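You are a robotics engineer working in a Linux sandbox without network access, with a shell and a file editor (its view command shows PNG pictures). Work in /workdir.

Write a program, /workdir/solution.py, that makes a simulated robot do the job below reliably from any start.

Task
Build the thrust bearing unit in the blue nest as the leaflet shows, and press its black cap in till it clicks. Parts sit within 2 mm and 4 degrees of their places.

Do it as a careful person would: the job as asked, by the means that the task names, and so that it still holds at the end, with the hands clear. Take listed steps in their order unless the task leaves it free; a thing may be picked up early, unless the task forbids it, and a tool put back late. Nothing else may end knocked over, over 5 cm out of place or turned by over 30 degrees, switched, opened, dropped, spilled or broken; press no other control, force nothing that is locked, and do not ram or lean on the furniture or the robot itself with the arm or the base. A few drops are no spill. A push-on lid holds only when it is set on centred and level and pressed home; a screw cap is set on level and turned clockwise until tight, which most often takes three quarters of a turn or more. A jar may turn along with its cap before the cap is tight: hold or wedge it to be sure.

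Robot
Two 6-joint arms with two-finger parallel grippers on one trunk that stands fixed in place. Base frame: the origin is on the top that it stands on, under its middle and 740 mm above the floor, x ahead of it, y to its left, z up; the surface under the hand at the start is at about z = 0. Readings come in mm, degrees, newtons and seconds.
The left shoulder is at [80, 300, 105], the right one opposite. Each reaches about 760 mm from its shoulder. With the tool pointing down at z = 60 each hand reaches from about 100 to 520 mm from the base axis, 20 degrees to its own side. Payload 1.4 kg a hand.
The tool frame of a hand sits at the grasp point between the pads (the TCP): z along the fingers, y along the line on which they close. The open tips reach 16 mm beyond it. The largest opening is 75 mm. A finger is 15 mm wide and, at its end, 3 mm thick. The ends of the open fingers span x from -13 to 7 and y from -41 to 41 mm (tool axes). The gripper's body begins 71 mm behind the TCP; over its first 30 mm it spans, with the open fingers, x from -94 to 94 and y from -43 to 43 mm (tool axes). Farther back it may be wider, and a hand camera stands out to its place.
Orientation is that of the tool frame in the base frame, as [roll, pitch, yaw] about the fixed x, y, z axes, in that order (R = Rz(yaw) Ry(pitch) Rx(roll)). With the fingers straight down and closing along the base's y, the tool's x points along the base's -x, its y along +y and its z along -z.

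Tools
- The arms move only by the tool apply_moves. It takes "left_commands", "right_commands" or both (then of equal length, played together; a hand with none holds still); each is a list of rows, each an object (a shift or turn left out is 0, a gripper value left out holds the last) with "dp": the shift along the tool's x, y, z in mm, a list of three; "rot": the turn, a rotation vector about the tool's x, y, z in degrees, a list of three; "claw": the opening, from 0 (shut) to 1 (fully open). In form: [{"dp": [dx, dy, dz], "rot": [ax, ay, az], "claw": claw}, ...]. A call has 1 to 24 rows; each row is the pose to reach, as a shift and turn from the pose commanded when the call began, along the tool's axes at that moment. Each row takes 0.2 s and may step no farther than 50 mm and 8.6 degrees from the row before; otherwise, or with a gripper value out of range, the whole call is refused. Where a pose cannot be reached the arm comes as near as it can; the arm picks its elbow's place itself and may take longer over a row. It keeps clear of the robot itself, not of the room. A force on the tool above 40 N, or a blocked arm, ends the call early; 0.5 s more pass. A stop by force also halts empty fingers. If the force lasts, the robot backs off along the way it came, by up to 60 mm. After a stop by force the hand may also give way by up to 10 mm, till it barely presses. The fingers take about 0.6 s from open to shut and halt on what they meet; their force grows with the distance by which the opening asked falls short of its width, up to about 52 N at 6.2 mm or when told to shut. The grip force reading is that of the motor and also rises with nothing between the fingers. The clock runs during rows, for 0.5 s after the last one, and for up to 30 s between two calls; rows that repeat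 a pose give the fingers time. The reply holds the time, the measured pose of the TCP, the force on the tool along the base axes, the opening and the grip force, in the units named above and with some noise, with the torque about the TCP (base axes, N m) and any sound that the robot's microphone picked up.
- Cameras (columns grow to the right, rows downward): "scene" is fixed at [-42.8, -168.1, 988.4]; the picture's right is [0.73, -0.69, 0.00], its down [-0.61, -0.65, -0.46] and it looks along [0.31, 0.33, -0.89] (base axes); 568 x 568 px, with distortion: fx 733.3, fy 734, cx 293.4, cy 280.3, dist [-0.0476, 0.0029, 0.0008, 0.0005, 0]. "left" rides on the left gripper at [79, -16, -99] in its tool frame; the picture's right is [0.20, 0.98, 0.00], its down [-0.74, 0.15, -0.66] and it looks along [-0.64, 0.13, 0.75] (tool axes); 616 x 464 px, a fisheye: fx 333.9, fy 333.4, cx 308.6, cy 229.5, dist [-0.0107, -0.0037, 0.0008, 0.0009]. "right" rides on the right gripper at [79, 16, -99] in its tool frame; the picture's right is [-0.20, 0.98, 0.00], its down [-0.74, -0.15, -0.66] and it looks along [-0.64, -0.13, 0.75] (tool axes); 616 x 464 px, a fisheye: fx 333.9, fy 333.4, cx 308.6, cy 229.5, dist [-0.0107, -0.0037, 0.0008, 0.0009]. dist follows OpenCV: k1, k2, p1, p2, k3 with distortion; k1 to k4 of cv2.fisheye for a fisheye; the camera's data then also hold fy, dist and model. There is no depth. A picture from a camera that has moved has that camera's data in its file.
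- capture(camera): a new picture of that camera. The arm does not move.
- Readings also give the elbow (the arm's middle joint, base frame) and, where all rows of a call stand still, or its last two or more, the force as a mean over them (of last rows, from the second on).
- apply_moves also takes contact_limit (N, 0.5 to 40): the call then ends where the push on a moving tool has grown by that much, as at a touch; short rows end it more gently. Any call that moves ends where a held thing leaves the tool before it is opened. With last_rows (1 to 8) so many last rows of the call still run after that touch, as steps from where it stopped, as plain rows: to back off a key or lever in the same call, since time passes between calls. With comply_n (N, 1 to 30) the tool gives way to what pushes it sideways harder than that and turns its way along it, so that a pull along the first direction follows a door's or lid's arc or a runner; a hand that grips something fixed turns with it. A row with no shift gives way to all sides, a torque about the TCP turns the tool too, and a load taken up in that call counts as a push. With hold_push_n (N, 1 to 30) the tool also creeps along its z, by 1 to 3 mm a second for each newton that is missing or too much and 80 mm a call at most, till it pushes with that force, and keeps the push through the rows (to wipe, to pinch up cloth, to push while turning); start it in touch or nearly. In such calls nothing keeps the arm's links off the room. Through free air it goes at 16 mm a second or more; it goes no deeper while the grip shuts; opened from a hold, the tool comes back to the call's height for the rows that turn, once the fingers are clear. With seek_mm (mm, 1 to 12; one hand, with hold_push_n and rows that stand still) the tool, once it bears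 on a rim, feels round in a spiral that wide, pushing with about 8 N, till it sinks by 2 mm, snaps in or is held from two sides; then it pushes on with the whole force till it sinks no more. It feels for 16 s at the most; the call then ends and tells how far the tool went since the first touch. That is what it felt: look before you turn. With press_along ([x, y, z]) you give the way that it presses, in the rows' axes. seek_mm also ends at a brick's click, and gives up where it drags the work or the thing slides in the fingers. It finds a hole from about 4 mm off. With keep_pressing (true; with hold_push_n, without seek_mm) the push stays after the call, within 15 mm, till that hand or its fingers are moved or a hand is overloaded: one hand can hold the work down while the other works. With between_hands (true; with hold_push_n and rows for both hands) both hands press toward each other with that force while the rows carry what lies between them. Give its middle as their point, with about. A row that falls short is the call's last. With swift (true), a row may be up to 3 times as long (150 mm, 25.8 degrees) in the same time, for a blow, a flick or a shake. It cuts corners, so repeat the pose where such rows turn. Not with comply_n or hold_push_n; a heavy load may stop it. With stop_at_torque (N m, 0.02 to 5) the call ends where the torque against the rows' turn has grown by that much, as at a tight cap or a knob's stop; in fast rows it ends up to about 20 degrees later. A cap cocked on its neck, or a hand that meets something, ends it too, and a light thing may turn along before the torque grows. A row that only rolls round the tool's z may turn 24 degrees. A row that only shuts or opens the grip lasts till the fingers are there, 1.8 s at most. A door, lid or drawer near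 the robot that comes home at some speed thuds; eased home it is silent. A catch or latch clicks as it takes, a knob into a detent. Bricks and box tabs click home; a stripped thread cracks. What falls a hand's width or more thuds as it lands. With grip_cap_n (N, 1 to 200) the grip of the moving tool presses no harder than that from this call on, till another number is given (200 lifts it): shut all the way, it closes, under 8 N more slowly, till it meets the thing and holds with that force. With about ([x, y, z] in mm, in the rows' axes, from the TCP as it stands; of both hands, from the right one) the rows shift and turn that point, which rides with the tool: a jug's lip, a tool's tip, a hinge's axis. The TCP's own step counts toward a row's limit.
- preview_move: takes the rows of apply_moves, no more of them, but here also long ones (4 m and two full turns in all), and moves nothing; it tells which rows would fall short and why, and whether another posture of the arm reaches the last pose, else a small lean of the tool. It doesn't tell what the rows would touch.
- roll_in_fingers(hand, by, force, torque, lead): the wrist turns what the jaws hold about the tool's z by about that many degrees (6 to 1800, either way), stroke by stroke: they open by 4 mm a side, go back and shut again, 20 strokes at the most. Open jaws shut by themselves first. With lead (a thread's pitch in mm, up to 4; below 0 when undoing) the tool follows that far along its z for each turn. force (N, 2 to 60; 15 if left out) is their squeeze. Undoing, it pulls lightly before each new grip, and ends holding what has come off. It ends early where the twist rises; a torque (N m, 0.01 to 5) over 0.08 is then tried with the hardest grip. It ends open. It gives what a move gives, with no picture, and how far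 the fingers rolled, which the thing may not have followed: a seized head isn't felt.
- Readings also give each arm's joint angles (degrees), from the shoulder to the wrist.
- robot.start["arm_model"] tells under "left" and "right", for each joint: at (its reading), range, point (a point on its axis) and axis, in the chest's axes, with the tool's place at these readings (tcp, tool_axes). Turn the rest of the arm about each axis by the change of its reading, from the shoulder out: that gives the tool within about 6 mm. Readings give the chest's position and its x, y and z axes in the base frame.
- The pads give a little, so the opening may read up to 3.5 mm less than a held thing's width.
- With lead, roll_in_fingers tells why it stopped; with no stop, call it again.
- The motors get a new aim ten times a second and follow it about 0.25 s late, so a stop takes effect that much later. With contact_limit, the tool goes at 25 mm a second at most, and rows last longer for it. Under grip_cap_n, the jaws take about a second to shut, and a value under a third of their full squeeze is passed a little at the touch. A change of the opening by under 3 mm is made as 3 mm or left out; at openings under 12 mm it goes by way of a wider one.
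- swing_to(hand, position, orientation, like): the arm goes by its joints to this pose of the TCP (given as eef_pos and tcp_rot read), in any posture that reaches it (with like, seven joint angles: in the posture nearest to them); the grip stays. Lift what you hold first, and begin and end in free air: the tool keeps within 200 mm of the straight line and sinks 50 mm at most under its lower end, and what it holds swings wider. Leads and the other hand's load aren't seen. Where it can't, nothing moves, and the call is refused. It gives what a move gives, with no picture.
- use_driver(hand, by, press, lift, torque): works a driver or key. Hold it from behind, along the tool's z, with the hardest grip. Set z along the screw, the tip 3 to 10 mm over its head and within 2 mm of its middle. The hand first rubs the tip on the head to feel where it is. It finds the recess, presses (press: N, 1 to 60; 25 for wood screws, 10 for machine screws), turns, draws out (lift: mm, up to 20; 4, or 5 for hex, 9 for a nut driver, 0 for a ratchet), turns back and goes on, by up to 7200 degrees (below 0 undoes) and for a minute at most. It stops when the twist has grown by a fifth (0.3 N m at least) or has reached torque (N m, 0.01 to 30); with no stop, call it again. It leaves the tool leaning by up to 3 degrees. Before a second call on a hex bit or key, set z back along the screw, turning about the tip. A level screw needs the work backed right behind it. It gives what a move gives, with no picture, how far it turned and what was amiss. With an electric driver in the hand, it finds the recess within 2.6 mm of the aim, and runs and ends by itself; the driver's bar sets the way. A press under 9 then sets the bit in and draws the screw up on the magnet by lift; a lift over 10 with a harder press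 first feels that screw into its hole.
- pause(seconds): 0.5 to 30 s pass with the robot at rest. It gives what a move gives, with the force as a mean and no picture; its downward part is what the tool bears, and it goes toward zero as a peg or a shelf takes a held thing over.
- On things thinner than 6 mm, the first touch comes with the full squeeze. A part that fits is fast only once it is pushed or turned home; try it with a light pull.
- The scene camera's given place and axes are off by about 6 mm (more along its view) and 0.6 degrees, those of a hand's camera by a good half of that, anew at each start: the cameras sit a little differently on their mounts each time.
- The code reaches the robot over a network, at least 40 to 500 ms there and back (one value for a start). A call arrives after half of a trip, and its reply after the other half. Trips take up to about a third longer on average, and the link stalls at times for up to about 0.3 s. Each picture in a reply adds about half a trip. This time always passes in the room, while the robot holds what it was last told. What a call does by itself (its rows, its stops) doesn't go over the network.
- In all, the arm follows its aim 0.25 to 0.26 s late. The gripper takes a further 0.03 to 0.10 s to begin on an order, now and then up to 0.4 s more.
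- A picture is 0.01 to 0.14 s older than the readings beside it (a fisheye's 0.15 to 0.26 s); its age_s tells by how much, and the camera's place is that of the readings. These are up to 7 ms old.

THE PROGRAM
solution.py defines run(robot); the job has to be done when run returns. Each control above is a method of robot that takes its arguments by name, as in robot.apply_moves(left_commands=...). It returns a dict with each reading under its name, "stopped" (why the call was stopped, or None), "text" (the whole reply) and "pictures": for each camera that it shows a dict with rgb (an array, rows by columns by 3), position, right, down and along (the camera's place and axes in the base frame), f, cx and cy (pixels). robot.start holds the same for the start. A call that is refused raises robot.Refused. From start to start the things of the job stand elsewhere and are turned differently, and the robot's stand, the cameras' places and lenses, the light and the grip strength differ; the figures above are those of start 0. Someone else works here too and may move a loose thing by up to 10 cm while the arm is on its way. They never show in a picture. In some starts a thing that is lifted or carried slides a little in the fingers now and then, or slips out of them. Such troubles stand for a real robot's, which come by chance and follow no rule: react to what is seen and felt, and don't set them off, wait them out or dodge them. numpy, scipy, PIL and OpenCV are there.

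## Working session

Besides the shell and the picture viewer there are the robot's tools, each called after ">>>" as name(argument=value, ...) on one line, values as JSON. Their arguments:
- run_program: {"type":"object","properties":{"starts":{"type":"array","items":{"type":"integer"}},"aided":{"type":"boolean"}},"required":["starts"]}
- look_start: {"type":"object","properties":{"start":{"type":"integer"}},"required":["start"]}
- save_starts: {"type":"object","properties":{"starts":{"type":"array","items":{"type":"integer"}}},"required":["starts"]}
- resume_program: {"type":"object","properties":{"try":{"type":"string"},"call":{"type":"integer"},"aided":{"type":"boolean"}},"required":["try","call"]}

Start 0 reads:
time_s: 0.0
left_eef_pos: [400.1, 291.9, 117.1]
left_tcp_rot: [-178.7, 0.6, -179.8]
left_ft_force: [-0.2, 0.2, -0.5]
left_moment: [-0.02, 0.0, 0.04]
left_grip_width: 75.0
left_grip_force: 0.0
left_joint angles: [0.6, 24.6, 0.0, 76.3, 78.5, 88.7, 0.9]
left_elbow: [190.0, 299.0, 344.9]
right_eef_pos: [400.1, -292.6, 122.6]
right_tcp_rot: [178.9, -0.4, 179.5]
right_ft_force: [0.1, 0.2, -0.9]
right_moment: [-0.01, -0.02, 0.02]
right_grip_width: 75.0
right_grip_force: 0.1
right_joint angles: [0.6, 25.6, 0.0, 73.7, 81.0, 88.9, 1.1]
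right_elbow: [194.2, -299.0, 343.0]
chest position: [0.0, -0.0, 104.9]
chest axes: [[1.0, 0.0, 0.0], [0.0, 1.0, 0.0], [0.0, 0.0, 1.0]]
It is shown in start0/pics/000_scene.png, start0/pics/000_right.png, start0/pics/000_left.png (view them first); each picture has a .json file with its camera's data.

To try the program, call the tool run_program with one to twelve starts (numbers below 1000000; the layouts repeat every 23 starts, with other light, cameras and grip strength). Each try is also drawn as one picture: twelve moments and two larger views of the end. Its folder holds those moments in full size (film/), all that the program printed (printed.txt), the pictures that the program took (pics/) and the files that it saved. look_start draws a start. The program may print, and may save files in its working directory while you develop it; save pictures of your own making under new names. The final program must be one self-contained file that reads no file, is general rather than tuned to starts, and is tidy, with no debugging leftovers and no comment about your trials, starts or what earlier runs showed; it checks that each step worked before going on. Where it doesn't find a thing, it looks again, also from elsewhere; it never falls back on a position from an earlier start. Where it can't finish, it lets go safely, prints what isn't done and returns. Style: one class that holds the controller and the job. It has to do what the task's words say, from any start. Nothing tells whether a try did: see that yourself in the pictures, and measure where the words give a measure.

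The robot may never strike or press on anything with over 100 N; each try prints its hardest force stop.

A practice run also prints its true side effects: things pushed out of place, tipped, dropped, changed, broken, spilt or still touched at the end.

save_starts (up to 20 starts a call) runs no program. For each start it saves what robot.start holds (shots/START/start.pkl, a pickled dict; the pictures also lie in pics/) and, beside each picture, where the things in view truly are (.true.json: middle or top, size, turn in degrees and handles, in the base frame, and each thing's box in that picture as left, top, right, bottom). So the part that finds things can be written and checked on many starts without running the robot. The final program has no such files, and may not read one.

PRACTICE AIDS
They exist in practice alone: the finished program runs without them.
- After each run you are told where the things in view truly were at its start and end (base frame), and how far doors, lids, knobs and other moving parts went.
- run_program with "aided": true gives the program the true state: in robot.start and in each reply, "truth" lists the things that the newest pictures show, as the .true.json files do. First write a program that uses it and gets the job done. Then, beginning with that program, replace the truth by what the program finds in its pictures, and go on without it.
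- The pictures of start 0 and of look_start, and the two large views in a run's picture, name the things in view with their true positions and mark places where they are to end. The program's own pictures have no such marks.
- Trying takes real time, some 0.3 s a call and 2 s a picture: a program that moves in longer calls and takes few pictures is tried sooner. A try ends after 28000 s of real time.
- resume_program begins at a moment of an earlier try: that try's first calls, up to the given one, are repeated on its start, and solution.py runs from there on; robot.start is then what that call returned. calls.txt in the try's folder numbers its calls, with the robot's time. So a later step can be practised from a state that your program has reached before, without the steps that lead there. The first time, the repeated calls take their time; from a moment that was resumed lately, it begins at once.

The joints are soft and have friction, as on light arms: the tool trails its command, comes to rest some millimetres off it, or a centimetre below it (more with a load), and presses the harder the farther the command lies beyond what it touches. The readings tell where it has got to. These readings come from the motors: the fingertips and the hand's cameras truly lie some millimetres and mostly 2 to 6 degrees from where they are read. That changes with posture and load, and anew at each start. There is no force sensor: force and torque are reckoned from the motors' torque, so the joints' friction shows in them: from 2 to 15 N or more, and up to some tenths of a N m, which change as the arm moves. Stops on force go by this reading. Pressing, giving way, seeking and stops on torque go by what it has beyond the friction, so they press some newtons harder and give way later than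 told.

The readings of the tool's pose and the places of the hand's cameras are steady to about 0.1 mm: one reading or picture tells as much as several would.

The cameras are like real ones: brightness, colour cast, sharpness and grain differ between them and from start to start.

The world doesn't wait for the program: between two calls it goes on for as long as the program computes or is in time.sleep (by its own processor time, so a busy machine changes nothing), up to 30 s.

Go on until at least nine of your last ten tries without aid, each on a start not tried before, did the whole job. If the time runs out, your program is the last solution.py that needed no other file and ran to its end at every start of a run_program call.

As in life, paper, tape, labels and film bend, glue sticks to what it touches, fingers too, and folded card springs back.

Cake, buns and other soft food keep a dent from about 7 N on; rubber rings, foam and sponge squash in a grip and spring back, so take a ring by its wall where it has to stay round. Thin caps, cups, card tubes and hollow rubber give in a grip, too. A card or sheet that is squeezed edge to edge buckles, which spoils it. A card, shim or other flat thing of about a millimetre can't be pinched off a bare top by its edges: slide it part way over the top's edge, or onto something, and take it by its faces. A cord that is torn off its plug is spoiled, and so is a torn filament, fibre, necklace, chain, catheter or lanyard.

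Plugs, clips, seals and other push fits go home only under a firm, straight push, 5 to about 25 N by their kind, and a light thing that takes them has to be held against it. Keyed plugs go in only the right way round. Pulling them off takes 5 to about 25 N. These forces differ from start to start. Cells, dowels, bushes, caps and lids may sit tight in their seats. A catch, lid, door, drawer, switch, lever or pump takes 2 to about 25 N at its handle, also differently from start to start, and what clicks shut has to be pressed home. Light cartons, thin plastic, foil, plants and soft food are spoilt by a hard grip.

```bash
cd /workdir; ls -laR . | head -50; cat start0/pics/*.json; nproc; free -g; python3 -c "import cv2,scipy,numpy,sys;print(cv2.__version__,scipy.__version__,numpy.__version__,sys.version)"; pip list 2>/dev/null
```

```text
.:
total 16
drwxr-xr-x  4 agent agent 4096 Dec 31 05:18 .
drwxr-xr-x 22 root  root  4096 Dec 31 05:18 ..
drwxr-xr-x  2 agent agent 4096 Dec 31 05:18 pics
drwxr-xr-x  3 agent agent 4096 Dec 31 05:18 start0

./pics:
total 8
drwxr-xr-x 2 agent agent 4096 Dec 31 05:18 .
drwxr-xr-x 4 agent agent 4096 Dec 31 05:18 ..

./start0:
total 12
drwxr-xr-x 3 agent agent 4096 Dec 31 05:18 .
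drwxr-xr-x 4 agent agent 4096 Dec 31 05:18 ..
drwxr-xr-x 2 agent agent 4096 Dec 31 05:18 pics

./start0/pics:
total 1172
drwxr-xr-x 2 agent agent   4096 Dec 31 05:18 .
drwxr-xr-x 3 agent agent   4096 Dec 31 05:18 ..
-rw-r--r-- 1 agent agent    272 Jan  1  1970 000_left.json
-rw-r--r-- 1 agent agent 368264 Jan  1  1970 000_left.png
-rw-r--r-- 1 agent agent    272 Jan  1  1970 000_right.json
-rw-r--r-- 1 agent agent 315866 Jan  1  1970 000_right.png
-rw-r--r-- 1 agent agent    274 Jan  1  1970 000_scene.json
-rw-r--r-- 1 agent agent 490984 Jan  1  1970 000_scene.png
{"position": [320.6, 276.7, 216.6], "right": [-0.2066, 0.9781, -0.024], "down": [0.7303, 0.1704, 0.6615], "along": [0.6511, 0.1192, -0.7495], "f": 333.9, "cx": 308.6, "cy": 229.5, "fy": 333.4, "dist": [-0.0107, -0.0037, 0.0008, 0.0009], "model": "fisheye", "age_s": 0.228}{"position": [321.1, -278.0, 222.8], "right": [0.211, 0.9772, 0.0195], "down": [0.7409, -0.173, 0.6489], "along": [0.6376, -0.1224, -0.7606], "f": 333.9, "cx": 308.6, "cy": 229.5, "fy": 333.4, "dist": [-0.0107, -0.0037, 0.0008, 0.0009], "model": "fisheye", "age_s": 0.163}{"position": [-42.8, -168.1, 988.4], "right": [0.7254, -0.6883, 0.0], "down": [-0.6128, -0.6458, -0.4554], "along": [0.3135, 0.3304, -0.8903], "f": 733.3, "cx": 293.4, "cy": 280.3, "fy": 734.0, "dist": [-0.0476, 0.0029, 0.0008, 0.0005, 0], "model": "radial", "age_s": 0.091}2
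               total        used        free      shared  buff/cache   available
Mem:               3           0           3           0           0           3
Swap:              0           0           0
4.12.0 1.16.1 2.3.5 3.13.15 (main, Aug  5 2026, 12:25:43) [GCC 15.3.0]
```

View /workdir/start0/pics/000_scene.png

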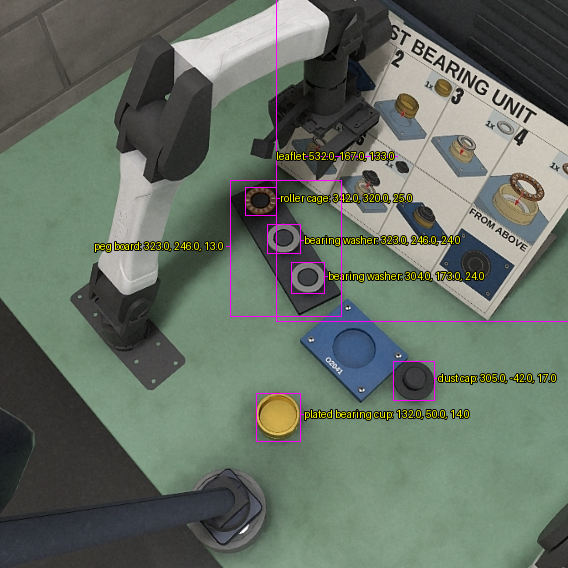

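View /workdir/start0/pics/000_right.png

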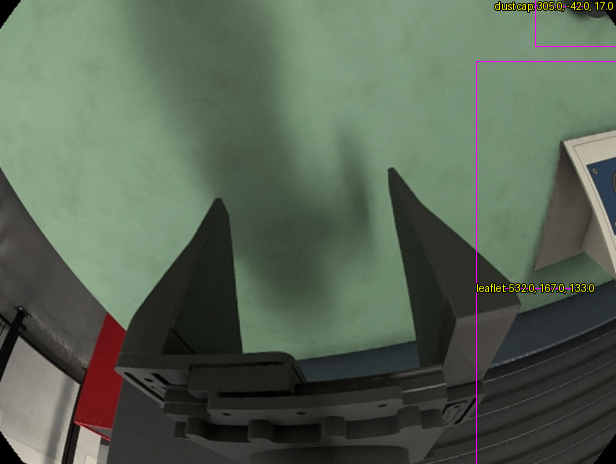

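View /workdir/start0/pics/000_left.png

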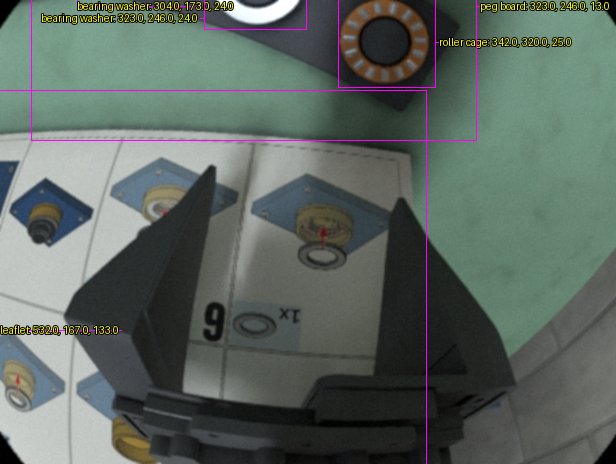

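>>> save_starts(starts=[0,1,2,3,4,5,6,7,8,9,10,11,12,13,14,15,16,17,18,19])

```text
shots/0: start.pkl, pics/000_scene.true.json, pics/000_right.true.json, pics/000_left.true.json
shots/1: start.pkl, pics/000_scene.true.json, pics/000_right.true.json, pics/000_left.true.json
shots/2: start.pkl, pics/000_scene.true.json, pics/000_right.true.json, pics/000_left.true.json
shots/3: start.pkl, pics/000_scene.true.json, pics/000_right.true.json, pics/000_left.true.json
shots/4: start.pkl, pics/000_scene.true.json, pics/000_right.true.json, pics/000_left.true.json
shots/5: start.pkl, pics/000_scene.true.json, pics/000_right.true.json, pics/000_left.true.json
shots/6: start.pkl, pics/000_scene.true.json, pics/000_right.true.json, pics/000_left.true.json
shots/7: start.pkl, pics/000_scene.true.json, pics/000_right.true.json, pics/000_left.true.json
shots/8: start.pkl, pics/000_scene.true.json, pics/000_right.true.json, pics/000_left.true.json
shots/9: start.pkl, pics/000_scene.true.json, pics/000_right.true.json, pics/000_left.true.json
shots/10: start.pkl, pics/000_scene.true.json, pics/000_right.true.json, pics/000_left.true.json
shots/11: start.pkl, pics/000_scene.true.json, pics/000_right.true.json, pics/000_left.true.json
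shots/12: start.pkl, pics/000_scene.true.json, pics/000_right.true.json, pics/000_left.true.json
shots/13: start.pkl, pics/000_scene.true.json, pics/000_right.true.json, pics/000_left.true.json
shots/14: start.pkl, pics/000_scene.true.json, pics/000_right.true.json, pics/000_left.true.json
shots/15: start.pkl, pics/000_scene.true.json, pics/000_right.true.json, pics/000_left.true.json
shots/16: start.pkl, pics/000_scene.true.json, pics/000_right.true.json, pics/000_left.true.json
shots/17: start.pkl, pics/000_scene.true.json, pics/000_right.true.json, pics/000_left.true.json
shots/18: start.pkl, pics/000_scene.true.json, pics/000_right.true.json, pics/000_left.true.json
shots/19: start.pkl, pics/000_scene.true.json, pics/000_right.true.json, pics/000_left.true.json
```

>>> save_starts(starts=[20,21,22,23,24,25,26,27,28,29,30,31,32,33,34,35,36,37,38,39])

```text
shots/20: start.pkl, pics/000_scene.true.json, pics/000_right.true.json, pics/000_left.true.json
shots/21: start.pkl, pics/000_scene.true.json, pics/000_right.true.json, pics/000_left.true.json
shots/22: start.pkl, pics/000_scene.true.json, pics/000_right.true.json, pics/000_left.true.json
shots/23: start.pkl, pics/000_scene.true.json, pics/000_right.true.json, pics/000_left.true.json
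shots/24: start.pkl, pics/000_scene.true.json, pics/000_right.true.json, pics/000_left.true.json
shots/25: start.pkl, pics/000_scene.true.json, pics/000_right.true.json, pics/000_left.true.json
shots/26: start.pkl, pics/000_scene.true.json, pics/000_right.true.json, pics/000_left.true.json
shots/27: start.pkl, pics/000_scene.true.json, pics/000_right.true.json, pics/000_left.true.json
shots/28: start.pkl, pics/000_scene.true.json, pics/000_right.true.json, pics/000_left.true.json
shots/29: start.pkl, pics/000_scene.true.json, pics/000_right.true.json, pics/000_left.true.json
shots/30: start.pkl, pics/000_scene.true.json, pics/000_right.true.json, pics/000_left.true.json
shots/31: start.pkl, pics/000_scene.true.json, pics/000_right.true.json, pics/000_left.true.json
shots/32: start.pkl, pics/000_scene.true.json, pics/000_right.true.json, pics/000_left.true.json
shots/33: start.pkl, pics/000_scene.true.json, pics/000_right.true.json, pics/000_left.true.json
shots/34: start.pkl, pics/000_scene.true.json, pics/000_right.true.json, pics/000_left.true.json
shots/35: start.pkl, pics/000_scene.true.json, pics/000_right.true.json, pics/000_left.true.json
shots/36: start.pkl, pics/000_scene.true.json, pics/000_right.true.json, pics/000_left.true.json
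shots/37: start.pkl, pics/000_scene.true.json, pics/000_right.true.json, pics/000_left.true.json
shots/38: start.pkl, pics/000_scene.true.json, pics/000_right.true.json, pics/000_left.true.json
shots/39: start.pkl, pics/000_scene.true.json, pics/000_right.true.json, pics/000_left.true.json
```

```bash
cd /workdir; ls shots/0 shots/0/pics; cat shots/0/pics/000_scene.true.json; echo; cat shots/1/pics/000_scene.true.json; python3 -c "
import pickle
d=pickle.load(open('shots/0/start.pkl','rb'))
for k,v in d.items():
    if k=='pictures':
        for c,p in v.items(): print(c,{a:(b if a!='rgb' else b.shape) for a,b in p.items()})
    else: print(k,repr(v))
"
mkdir -p dev; cat > dev/mont.py <<'E'
import sys,cv2,numpy as np
def mont(ims,cols,out,scale=1,labels=None):
    ims=[cv2.imread(i) if isinstance(i,str) else i.copy() for i in ims]
    ims=[cv2.resize(i,None,fx=scale,fy=scale,interpolation=cv2.INTER_CUBIC if scale>1 else cv2.INTER_AREA) for i in ims]
    h=max(i.shape[0] for i in ims);w=max(i.shape[1] for i in ims)
    rows=(len(ims)+cols-1)//cols
    M=np.zeros((rows*h,cols*w,3),np.uint8)
    for k,i in enumerate(ims):
        if labels: cv2.putText(i,str(labels[k]),(3,16),0,0.55,(0,255,255),2)
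        M[k//cols*h:k//cols*h+i.shape[0],k%cols*w:k%cols*w+i.shape[1]]=i
    cv2.imwrite(out,M)
if __name__=='__main__':
    mont(sys.argv[4:],int(sys.argv[2]),sys.argv[1],float(sys.argv[3]),[a.split('/')[-1][:-4] for a in sys.argv[4:]])
E
cd dev; python3 -c "
from mont import *
for k in range(4):
    r=list(range(k*6,k*6+6))
    mont([f'../shots/{i}/pics/000_scene.png' for i in r],3,f'm{k}.png',1,r)
"
```

```text
shots/0:
pics
start.pkl

shots/0/pics:
000_left.json
000_left.png
000_left.true.json
000_right.json
000_right.png
000_right.true.json
000_scene.json
000_scene.png
000_scene.true.json
{"time_s": 0.0, "things": [{"name": "plated bearing cup", "centre": [132.0, 50.0, 14.0], "size": [60.0, 60.0, 27.0], "yaw": 102.0, "tilt": 0, "foot_top_z": [0.0, 27.0], "box": [256, 393, 300, 441]}, {"name": "bearing washer", "centre": [304.0, 173.0, 24.0], "size": [50.0, 50.0, 4.0], "yaw": -104.0, "tilt": 0, "foot_top_z": [22.0, 27.0], "box": [291, 262, 324, 293]}, {"name": "roller cage", "centre": [342.0, 320.0, 25.0], "size": [49.0, 49.0, 6.0], "yaw": -104.0, "tilt": 0, "foot_top_z": [22.0, 28.0], "box": [245, 187, 276, 215]}, {"name": "bearing washer", "centre": [323.0, 246.0, 24.0], "size": [50.0, 50.0, 4.0], "yaw": -104.0, "tilt": 0, "foot_top_z": [22.0, 27.0], "box": [267, 224, 300, 253]}, {"name": "dust cap", "centre": [305.0, -42.0, 17.0], "size": [57.0, 57.0, 33.0], "yaw": -23.0, "tilt": 0, "foot_top_z": [0.0, 33.0], "box": [393, 361, 434, 400]}, {"name": "peg board", "centre": [323.0, 246.0, 13.0], "size": [230.0, 72.0, 26.0], "yaw": -104.0, "tilt": 0, "foot_top_z": [0.0, 26.0], "box": [230, 180, 341, 316]}, {"name": "leaflet", "centre": [532.0, 167.0, 133.0], "size": [420.0, 193.0, 265.0], "yaw": -84.0, "tilt": 0, "foot_top_z": [0.0, 265.0], "box": [276, -11, 590, 321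]}]}
{"time_s": 0.0, "things": [{"name": "plated bearing cup", "centre": [312.0, 81.0, 14.0], "size": [60.0, 60.0, 27.0], "yaw": -17.0, "tilt": 0, "foot_top_z": [0.0, 27.0], "box": [324, 288, 365, 327]}, {"name": "bearing washer", "centre": [384.0, 269.0, 24.0], "size": [50.0, 50.0, 4.0], "yaw": -148.0, "tilt": 0, "foot_top_z": [22.0, 27.0], "box": [256, 231, 286, 249]}, {"name": "roller cage", "centre": [512.0, 350.0, 25.0], "size": [49.0, 49.0, 6.0], "yaw": -148.0, "tilt": 0, "foot_top_z": [22.0, 28.0], "box": [265, 189, 292, 203]}, {"name": "bearing washer", "centre": [448.0, 310.0, 24.0], "size": [50.0, 50.0, 4.0], "yaw": -148.0, "tilt": 0, "foot_top_z": [22.0, 27.0], "box": [261, 208, 289, 225]}, {"name": "dust cap", "centre": [66.0, -94.0, 17.0], "size": [57.0, 57.0, 33.0], "yaw": 132.0, "tilt": 0, "foot_top_z": [0.0, 33.0], "box": [336, 457, 389, 503]}, {"name": "peg board", "centre": [448.0, 310.0, 13.0], "size": [230.0, 72.0, 26.0], "yaw": -148.0, "tilt": 0, "foot_top_z": [0.0, 26.0], "box": [248, 191, 298, 265]}, {"name": "leaflet", "centre": [508.0, -8.0, 133.0], "size": [420.0, 193.0, 265.0], "yaw": -122.0, "tilt": 0, "foot_top_z": [0.0, 265.0], "box": [344, 65, 592, 372]}]}stopped None
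text 'time_s: 0.0\nleft_eef_pos: [400.1, 291.9, 117.1]\nleft_tcp_rot: [-178.7, 0.6, -179.8]\nleft_ft_force: [-0.2, 0.2, -0.5]\nleft_moment: [-0.02, 0.0, 0.04]\nleft_grip_width: 75.0\nleft_grip_force: 0.0\nleft_joint angles: [0.6, 24.6, 0.0, 76.3, 78.5, 88.7, 0.9]\nleft_elbow: [190.0, 299.0, 344.9]\nright_eef_pos: [400.1, -292.6, 122.6]\nright_tcp_rot: [178.9, -0.4, 179.5]\nright_ft_force: [0.1, 0.2, -0.9]\nright_moment: [-0.01, -0.02, 0.02]\nright_grip_width: 75.0\nright_grip_force: 0.1\nright_joint angles: [0.6, 25.6, 0.0, 73.7, 81.0, 88.9, 1.1]\nright_elbow: [194.2, -299.0, 343.0]\nchest position: [0.0, -0.0, 104.9]\nchest axes: [[1.0, 0.0, 0.0], [0.0, 1.0, 0.0], [0.0, 0.0, 1.0]]'
time_s 0.0
left_eef_pos [400.1, 291.9, 117.1]
left_tcp_rot [-178.7, 0.6, -179.8]
left_ft_force [-0.2, 0.2, -0.5]
left_moment [-0.02, 0.0, 0.04]
left_grip_width 75.0
left_grip_force 0.0
left_joint angles [0.6, 24.6, 0.0, 76.3, 78.5, 88.7, 0.9]
left_elbow [190.0, 299.0, 344.9]
right_eef_pos [400.1, -292.6, 122.6]
right_tcp_rot [178.9, -0.4, 179.5]
right_ft_force [0.1, 0.2, -0.9]
right_moment [-0.01, -0.02, 0.02]
right_grip_width 75.0
right_grip_force 0.1
right_joint angles [0.6, 25.6, 0.0, 73.7, 81.0, 88.9, 1.1]
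right_elbow [194.2, -299.0, 343.0]
chest position [0.0, -0.0, 104.9]
chest axes [[1.0, 0.0, 0.0], [0.0, 1.0, 0.0], [0.0, 0.0, 1.0]]
scene {'position': array([ -42.8, -168.1,  988.4]), 'right': array([ 0.7254, -0.6883,  0.    ]), 'down': array([-0.6128, -0.6458, -0.4554]), 'along': array([ 0.3135,  0.3304, -0.8903]), 'f': 733.3, 'cx': 293.4, 'cy': 280.3, 'fy': 734.0, 'dist': array([-0.0476,  0.0029,  0.0008,  0.0005,  0.    ]), 'model': 'radial', 'age_s': 0.091, 'rgb': (568, 568, 3)}
right {'position': array([ 321.1, -278. ,  222.8]), 'right': array([0.211 , 0.9772, 0.0195]), 'down': array([ 0.7409, -0.173 ,  0.6489]), 'along': array([ 0.6376, -0.1224, -0.7606]), 'f': 333.9, 'cx': 308.6, 'cy': 229.5, 'fy': 333.4, 'dist': array([-0.0107, -0.0037,  0.0008,  0.0009]), 'model': 'fisheye', 'age_s': 0.163, 'rgb': (464, 616, 3)}
left {'position': array([320.6, 276.7, 216.6]), 'right': array([-0.2066,  0.9781, -0.024 ]), 'down': array([0.7303, 0.1704, 0.6615]), 'along': array([ 0.6511,  0.1192, -0.7495]), 'f': 333.9, 'cx': 308.6, 'cy': 229.5, 'fy': 333.4, 'dist': array([-0.0107, -0.0037,  0.0008,  0.0009]), 'model': 'fisheye', 'age_s': 0.228, 'rgb': (464, 616, 3)}
arm_model {'left': {'at': [0.65, 24.56, 0.0, 76.31, 78.5, 88.69, 0.87], 'range': [[-148.0, 173.0], [-88.0, 118.0], [0.0, 0.0], [2.0, 175.0], [-88.0, 88.0], [2.0, 178.0], [-118.0, 118.0]], 'point': [[60.0, 300.0, -40.9], [80.0, 299.7, 0.0], [80.0, 299.7, 0.0], [189.7, 298.5, 240.1], [441.6, 295.7, 252.8], [481.9, 295.2, 179.3], [442.8, 294.9, 143.5]], 'axis': [[0.0, 0.0, -1.0], [0.0113, 0.9999, 0.0], [0.0, 0.0, 0.0], [0.0113, 0.9999, 0.0], [0.0113, 0.9999, 0.0], [0.9999, -0.0113, 0.0108], [-0.0105, 0.023, 0.9997]], 'slides': [False, False, False, False, False, False, False], 'tcp': [400.2, 291.7, 12.1], 'tool_axes': [[-0.9999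, -0.0039, -0.0105], [-0.0037, 0.9997, -0.023], [0.0105, -0.023, -0.9997]]}, 'right': {'at': [0.58, 25.59, 0.0, 73.73, 81.02, 88.86, 1.06], 'range': [[-148.0, 173.0], [-88.0, 118.0], [0.0, 0.0], [2.0, 175.0], [-88.0, 88.0], [2.0, 178.0], [-118.0, 118.0]], 'point': [[60.0, -300.0, -40.9], [80.0, -299.8, 0.0], [80.0, -299.8, 0.0], [194.0, -298.6, 238.1], [445.5, -296.1, 257.7], [484.5, -295.7, 183.5], [444.8, -295.4, 148.4]], 'axis': [[0.0, 0.0, 1.0], [-0.0101, 1.0, 0.0], [0.0, 0.0, 0.0], [-0.0101, 1.0, 0.0], [-0.0101, 1.0, 0.0], [-0.9999, -0.0101, 0.0059], [-0.0061, 0.0198, -0.9998]], 'slides': [False, False, False, False, False, False, False], 'tcp': [400.0, -292.5, 17.7], 'tool_axes': [[-0.9999, 0.0085, 0.0063], [0.0086, 0.9998, 0.0197], [-0.0061, 0.0198, -0.9998]]}}
```

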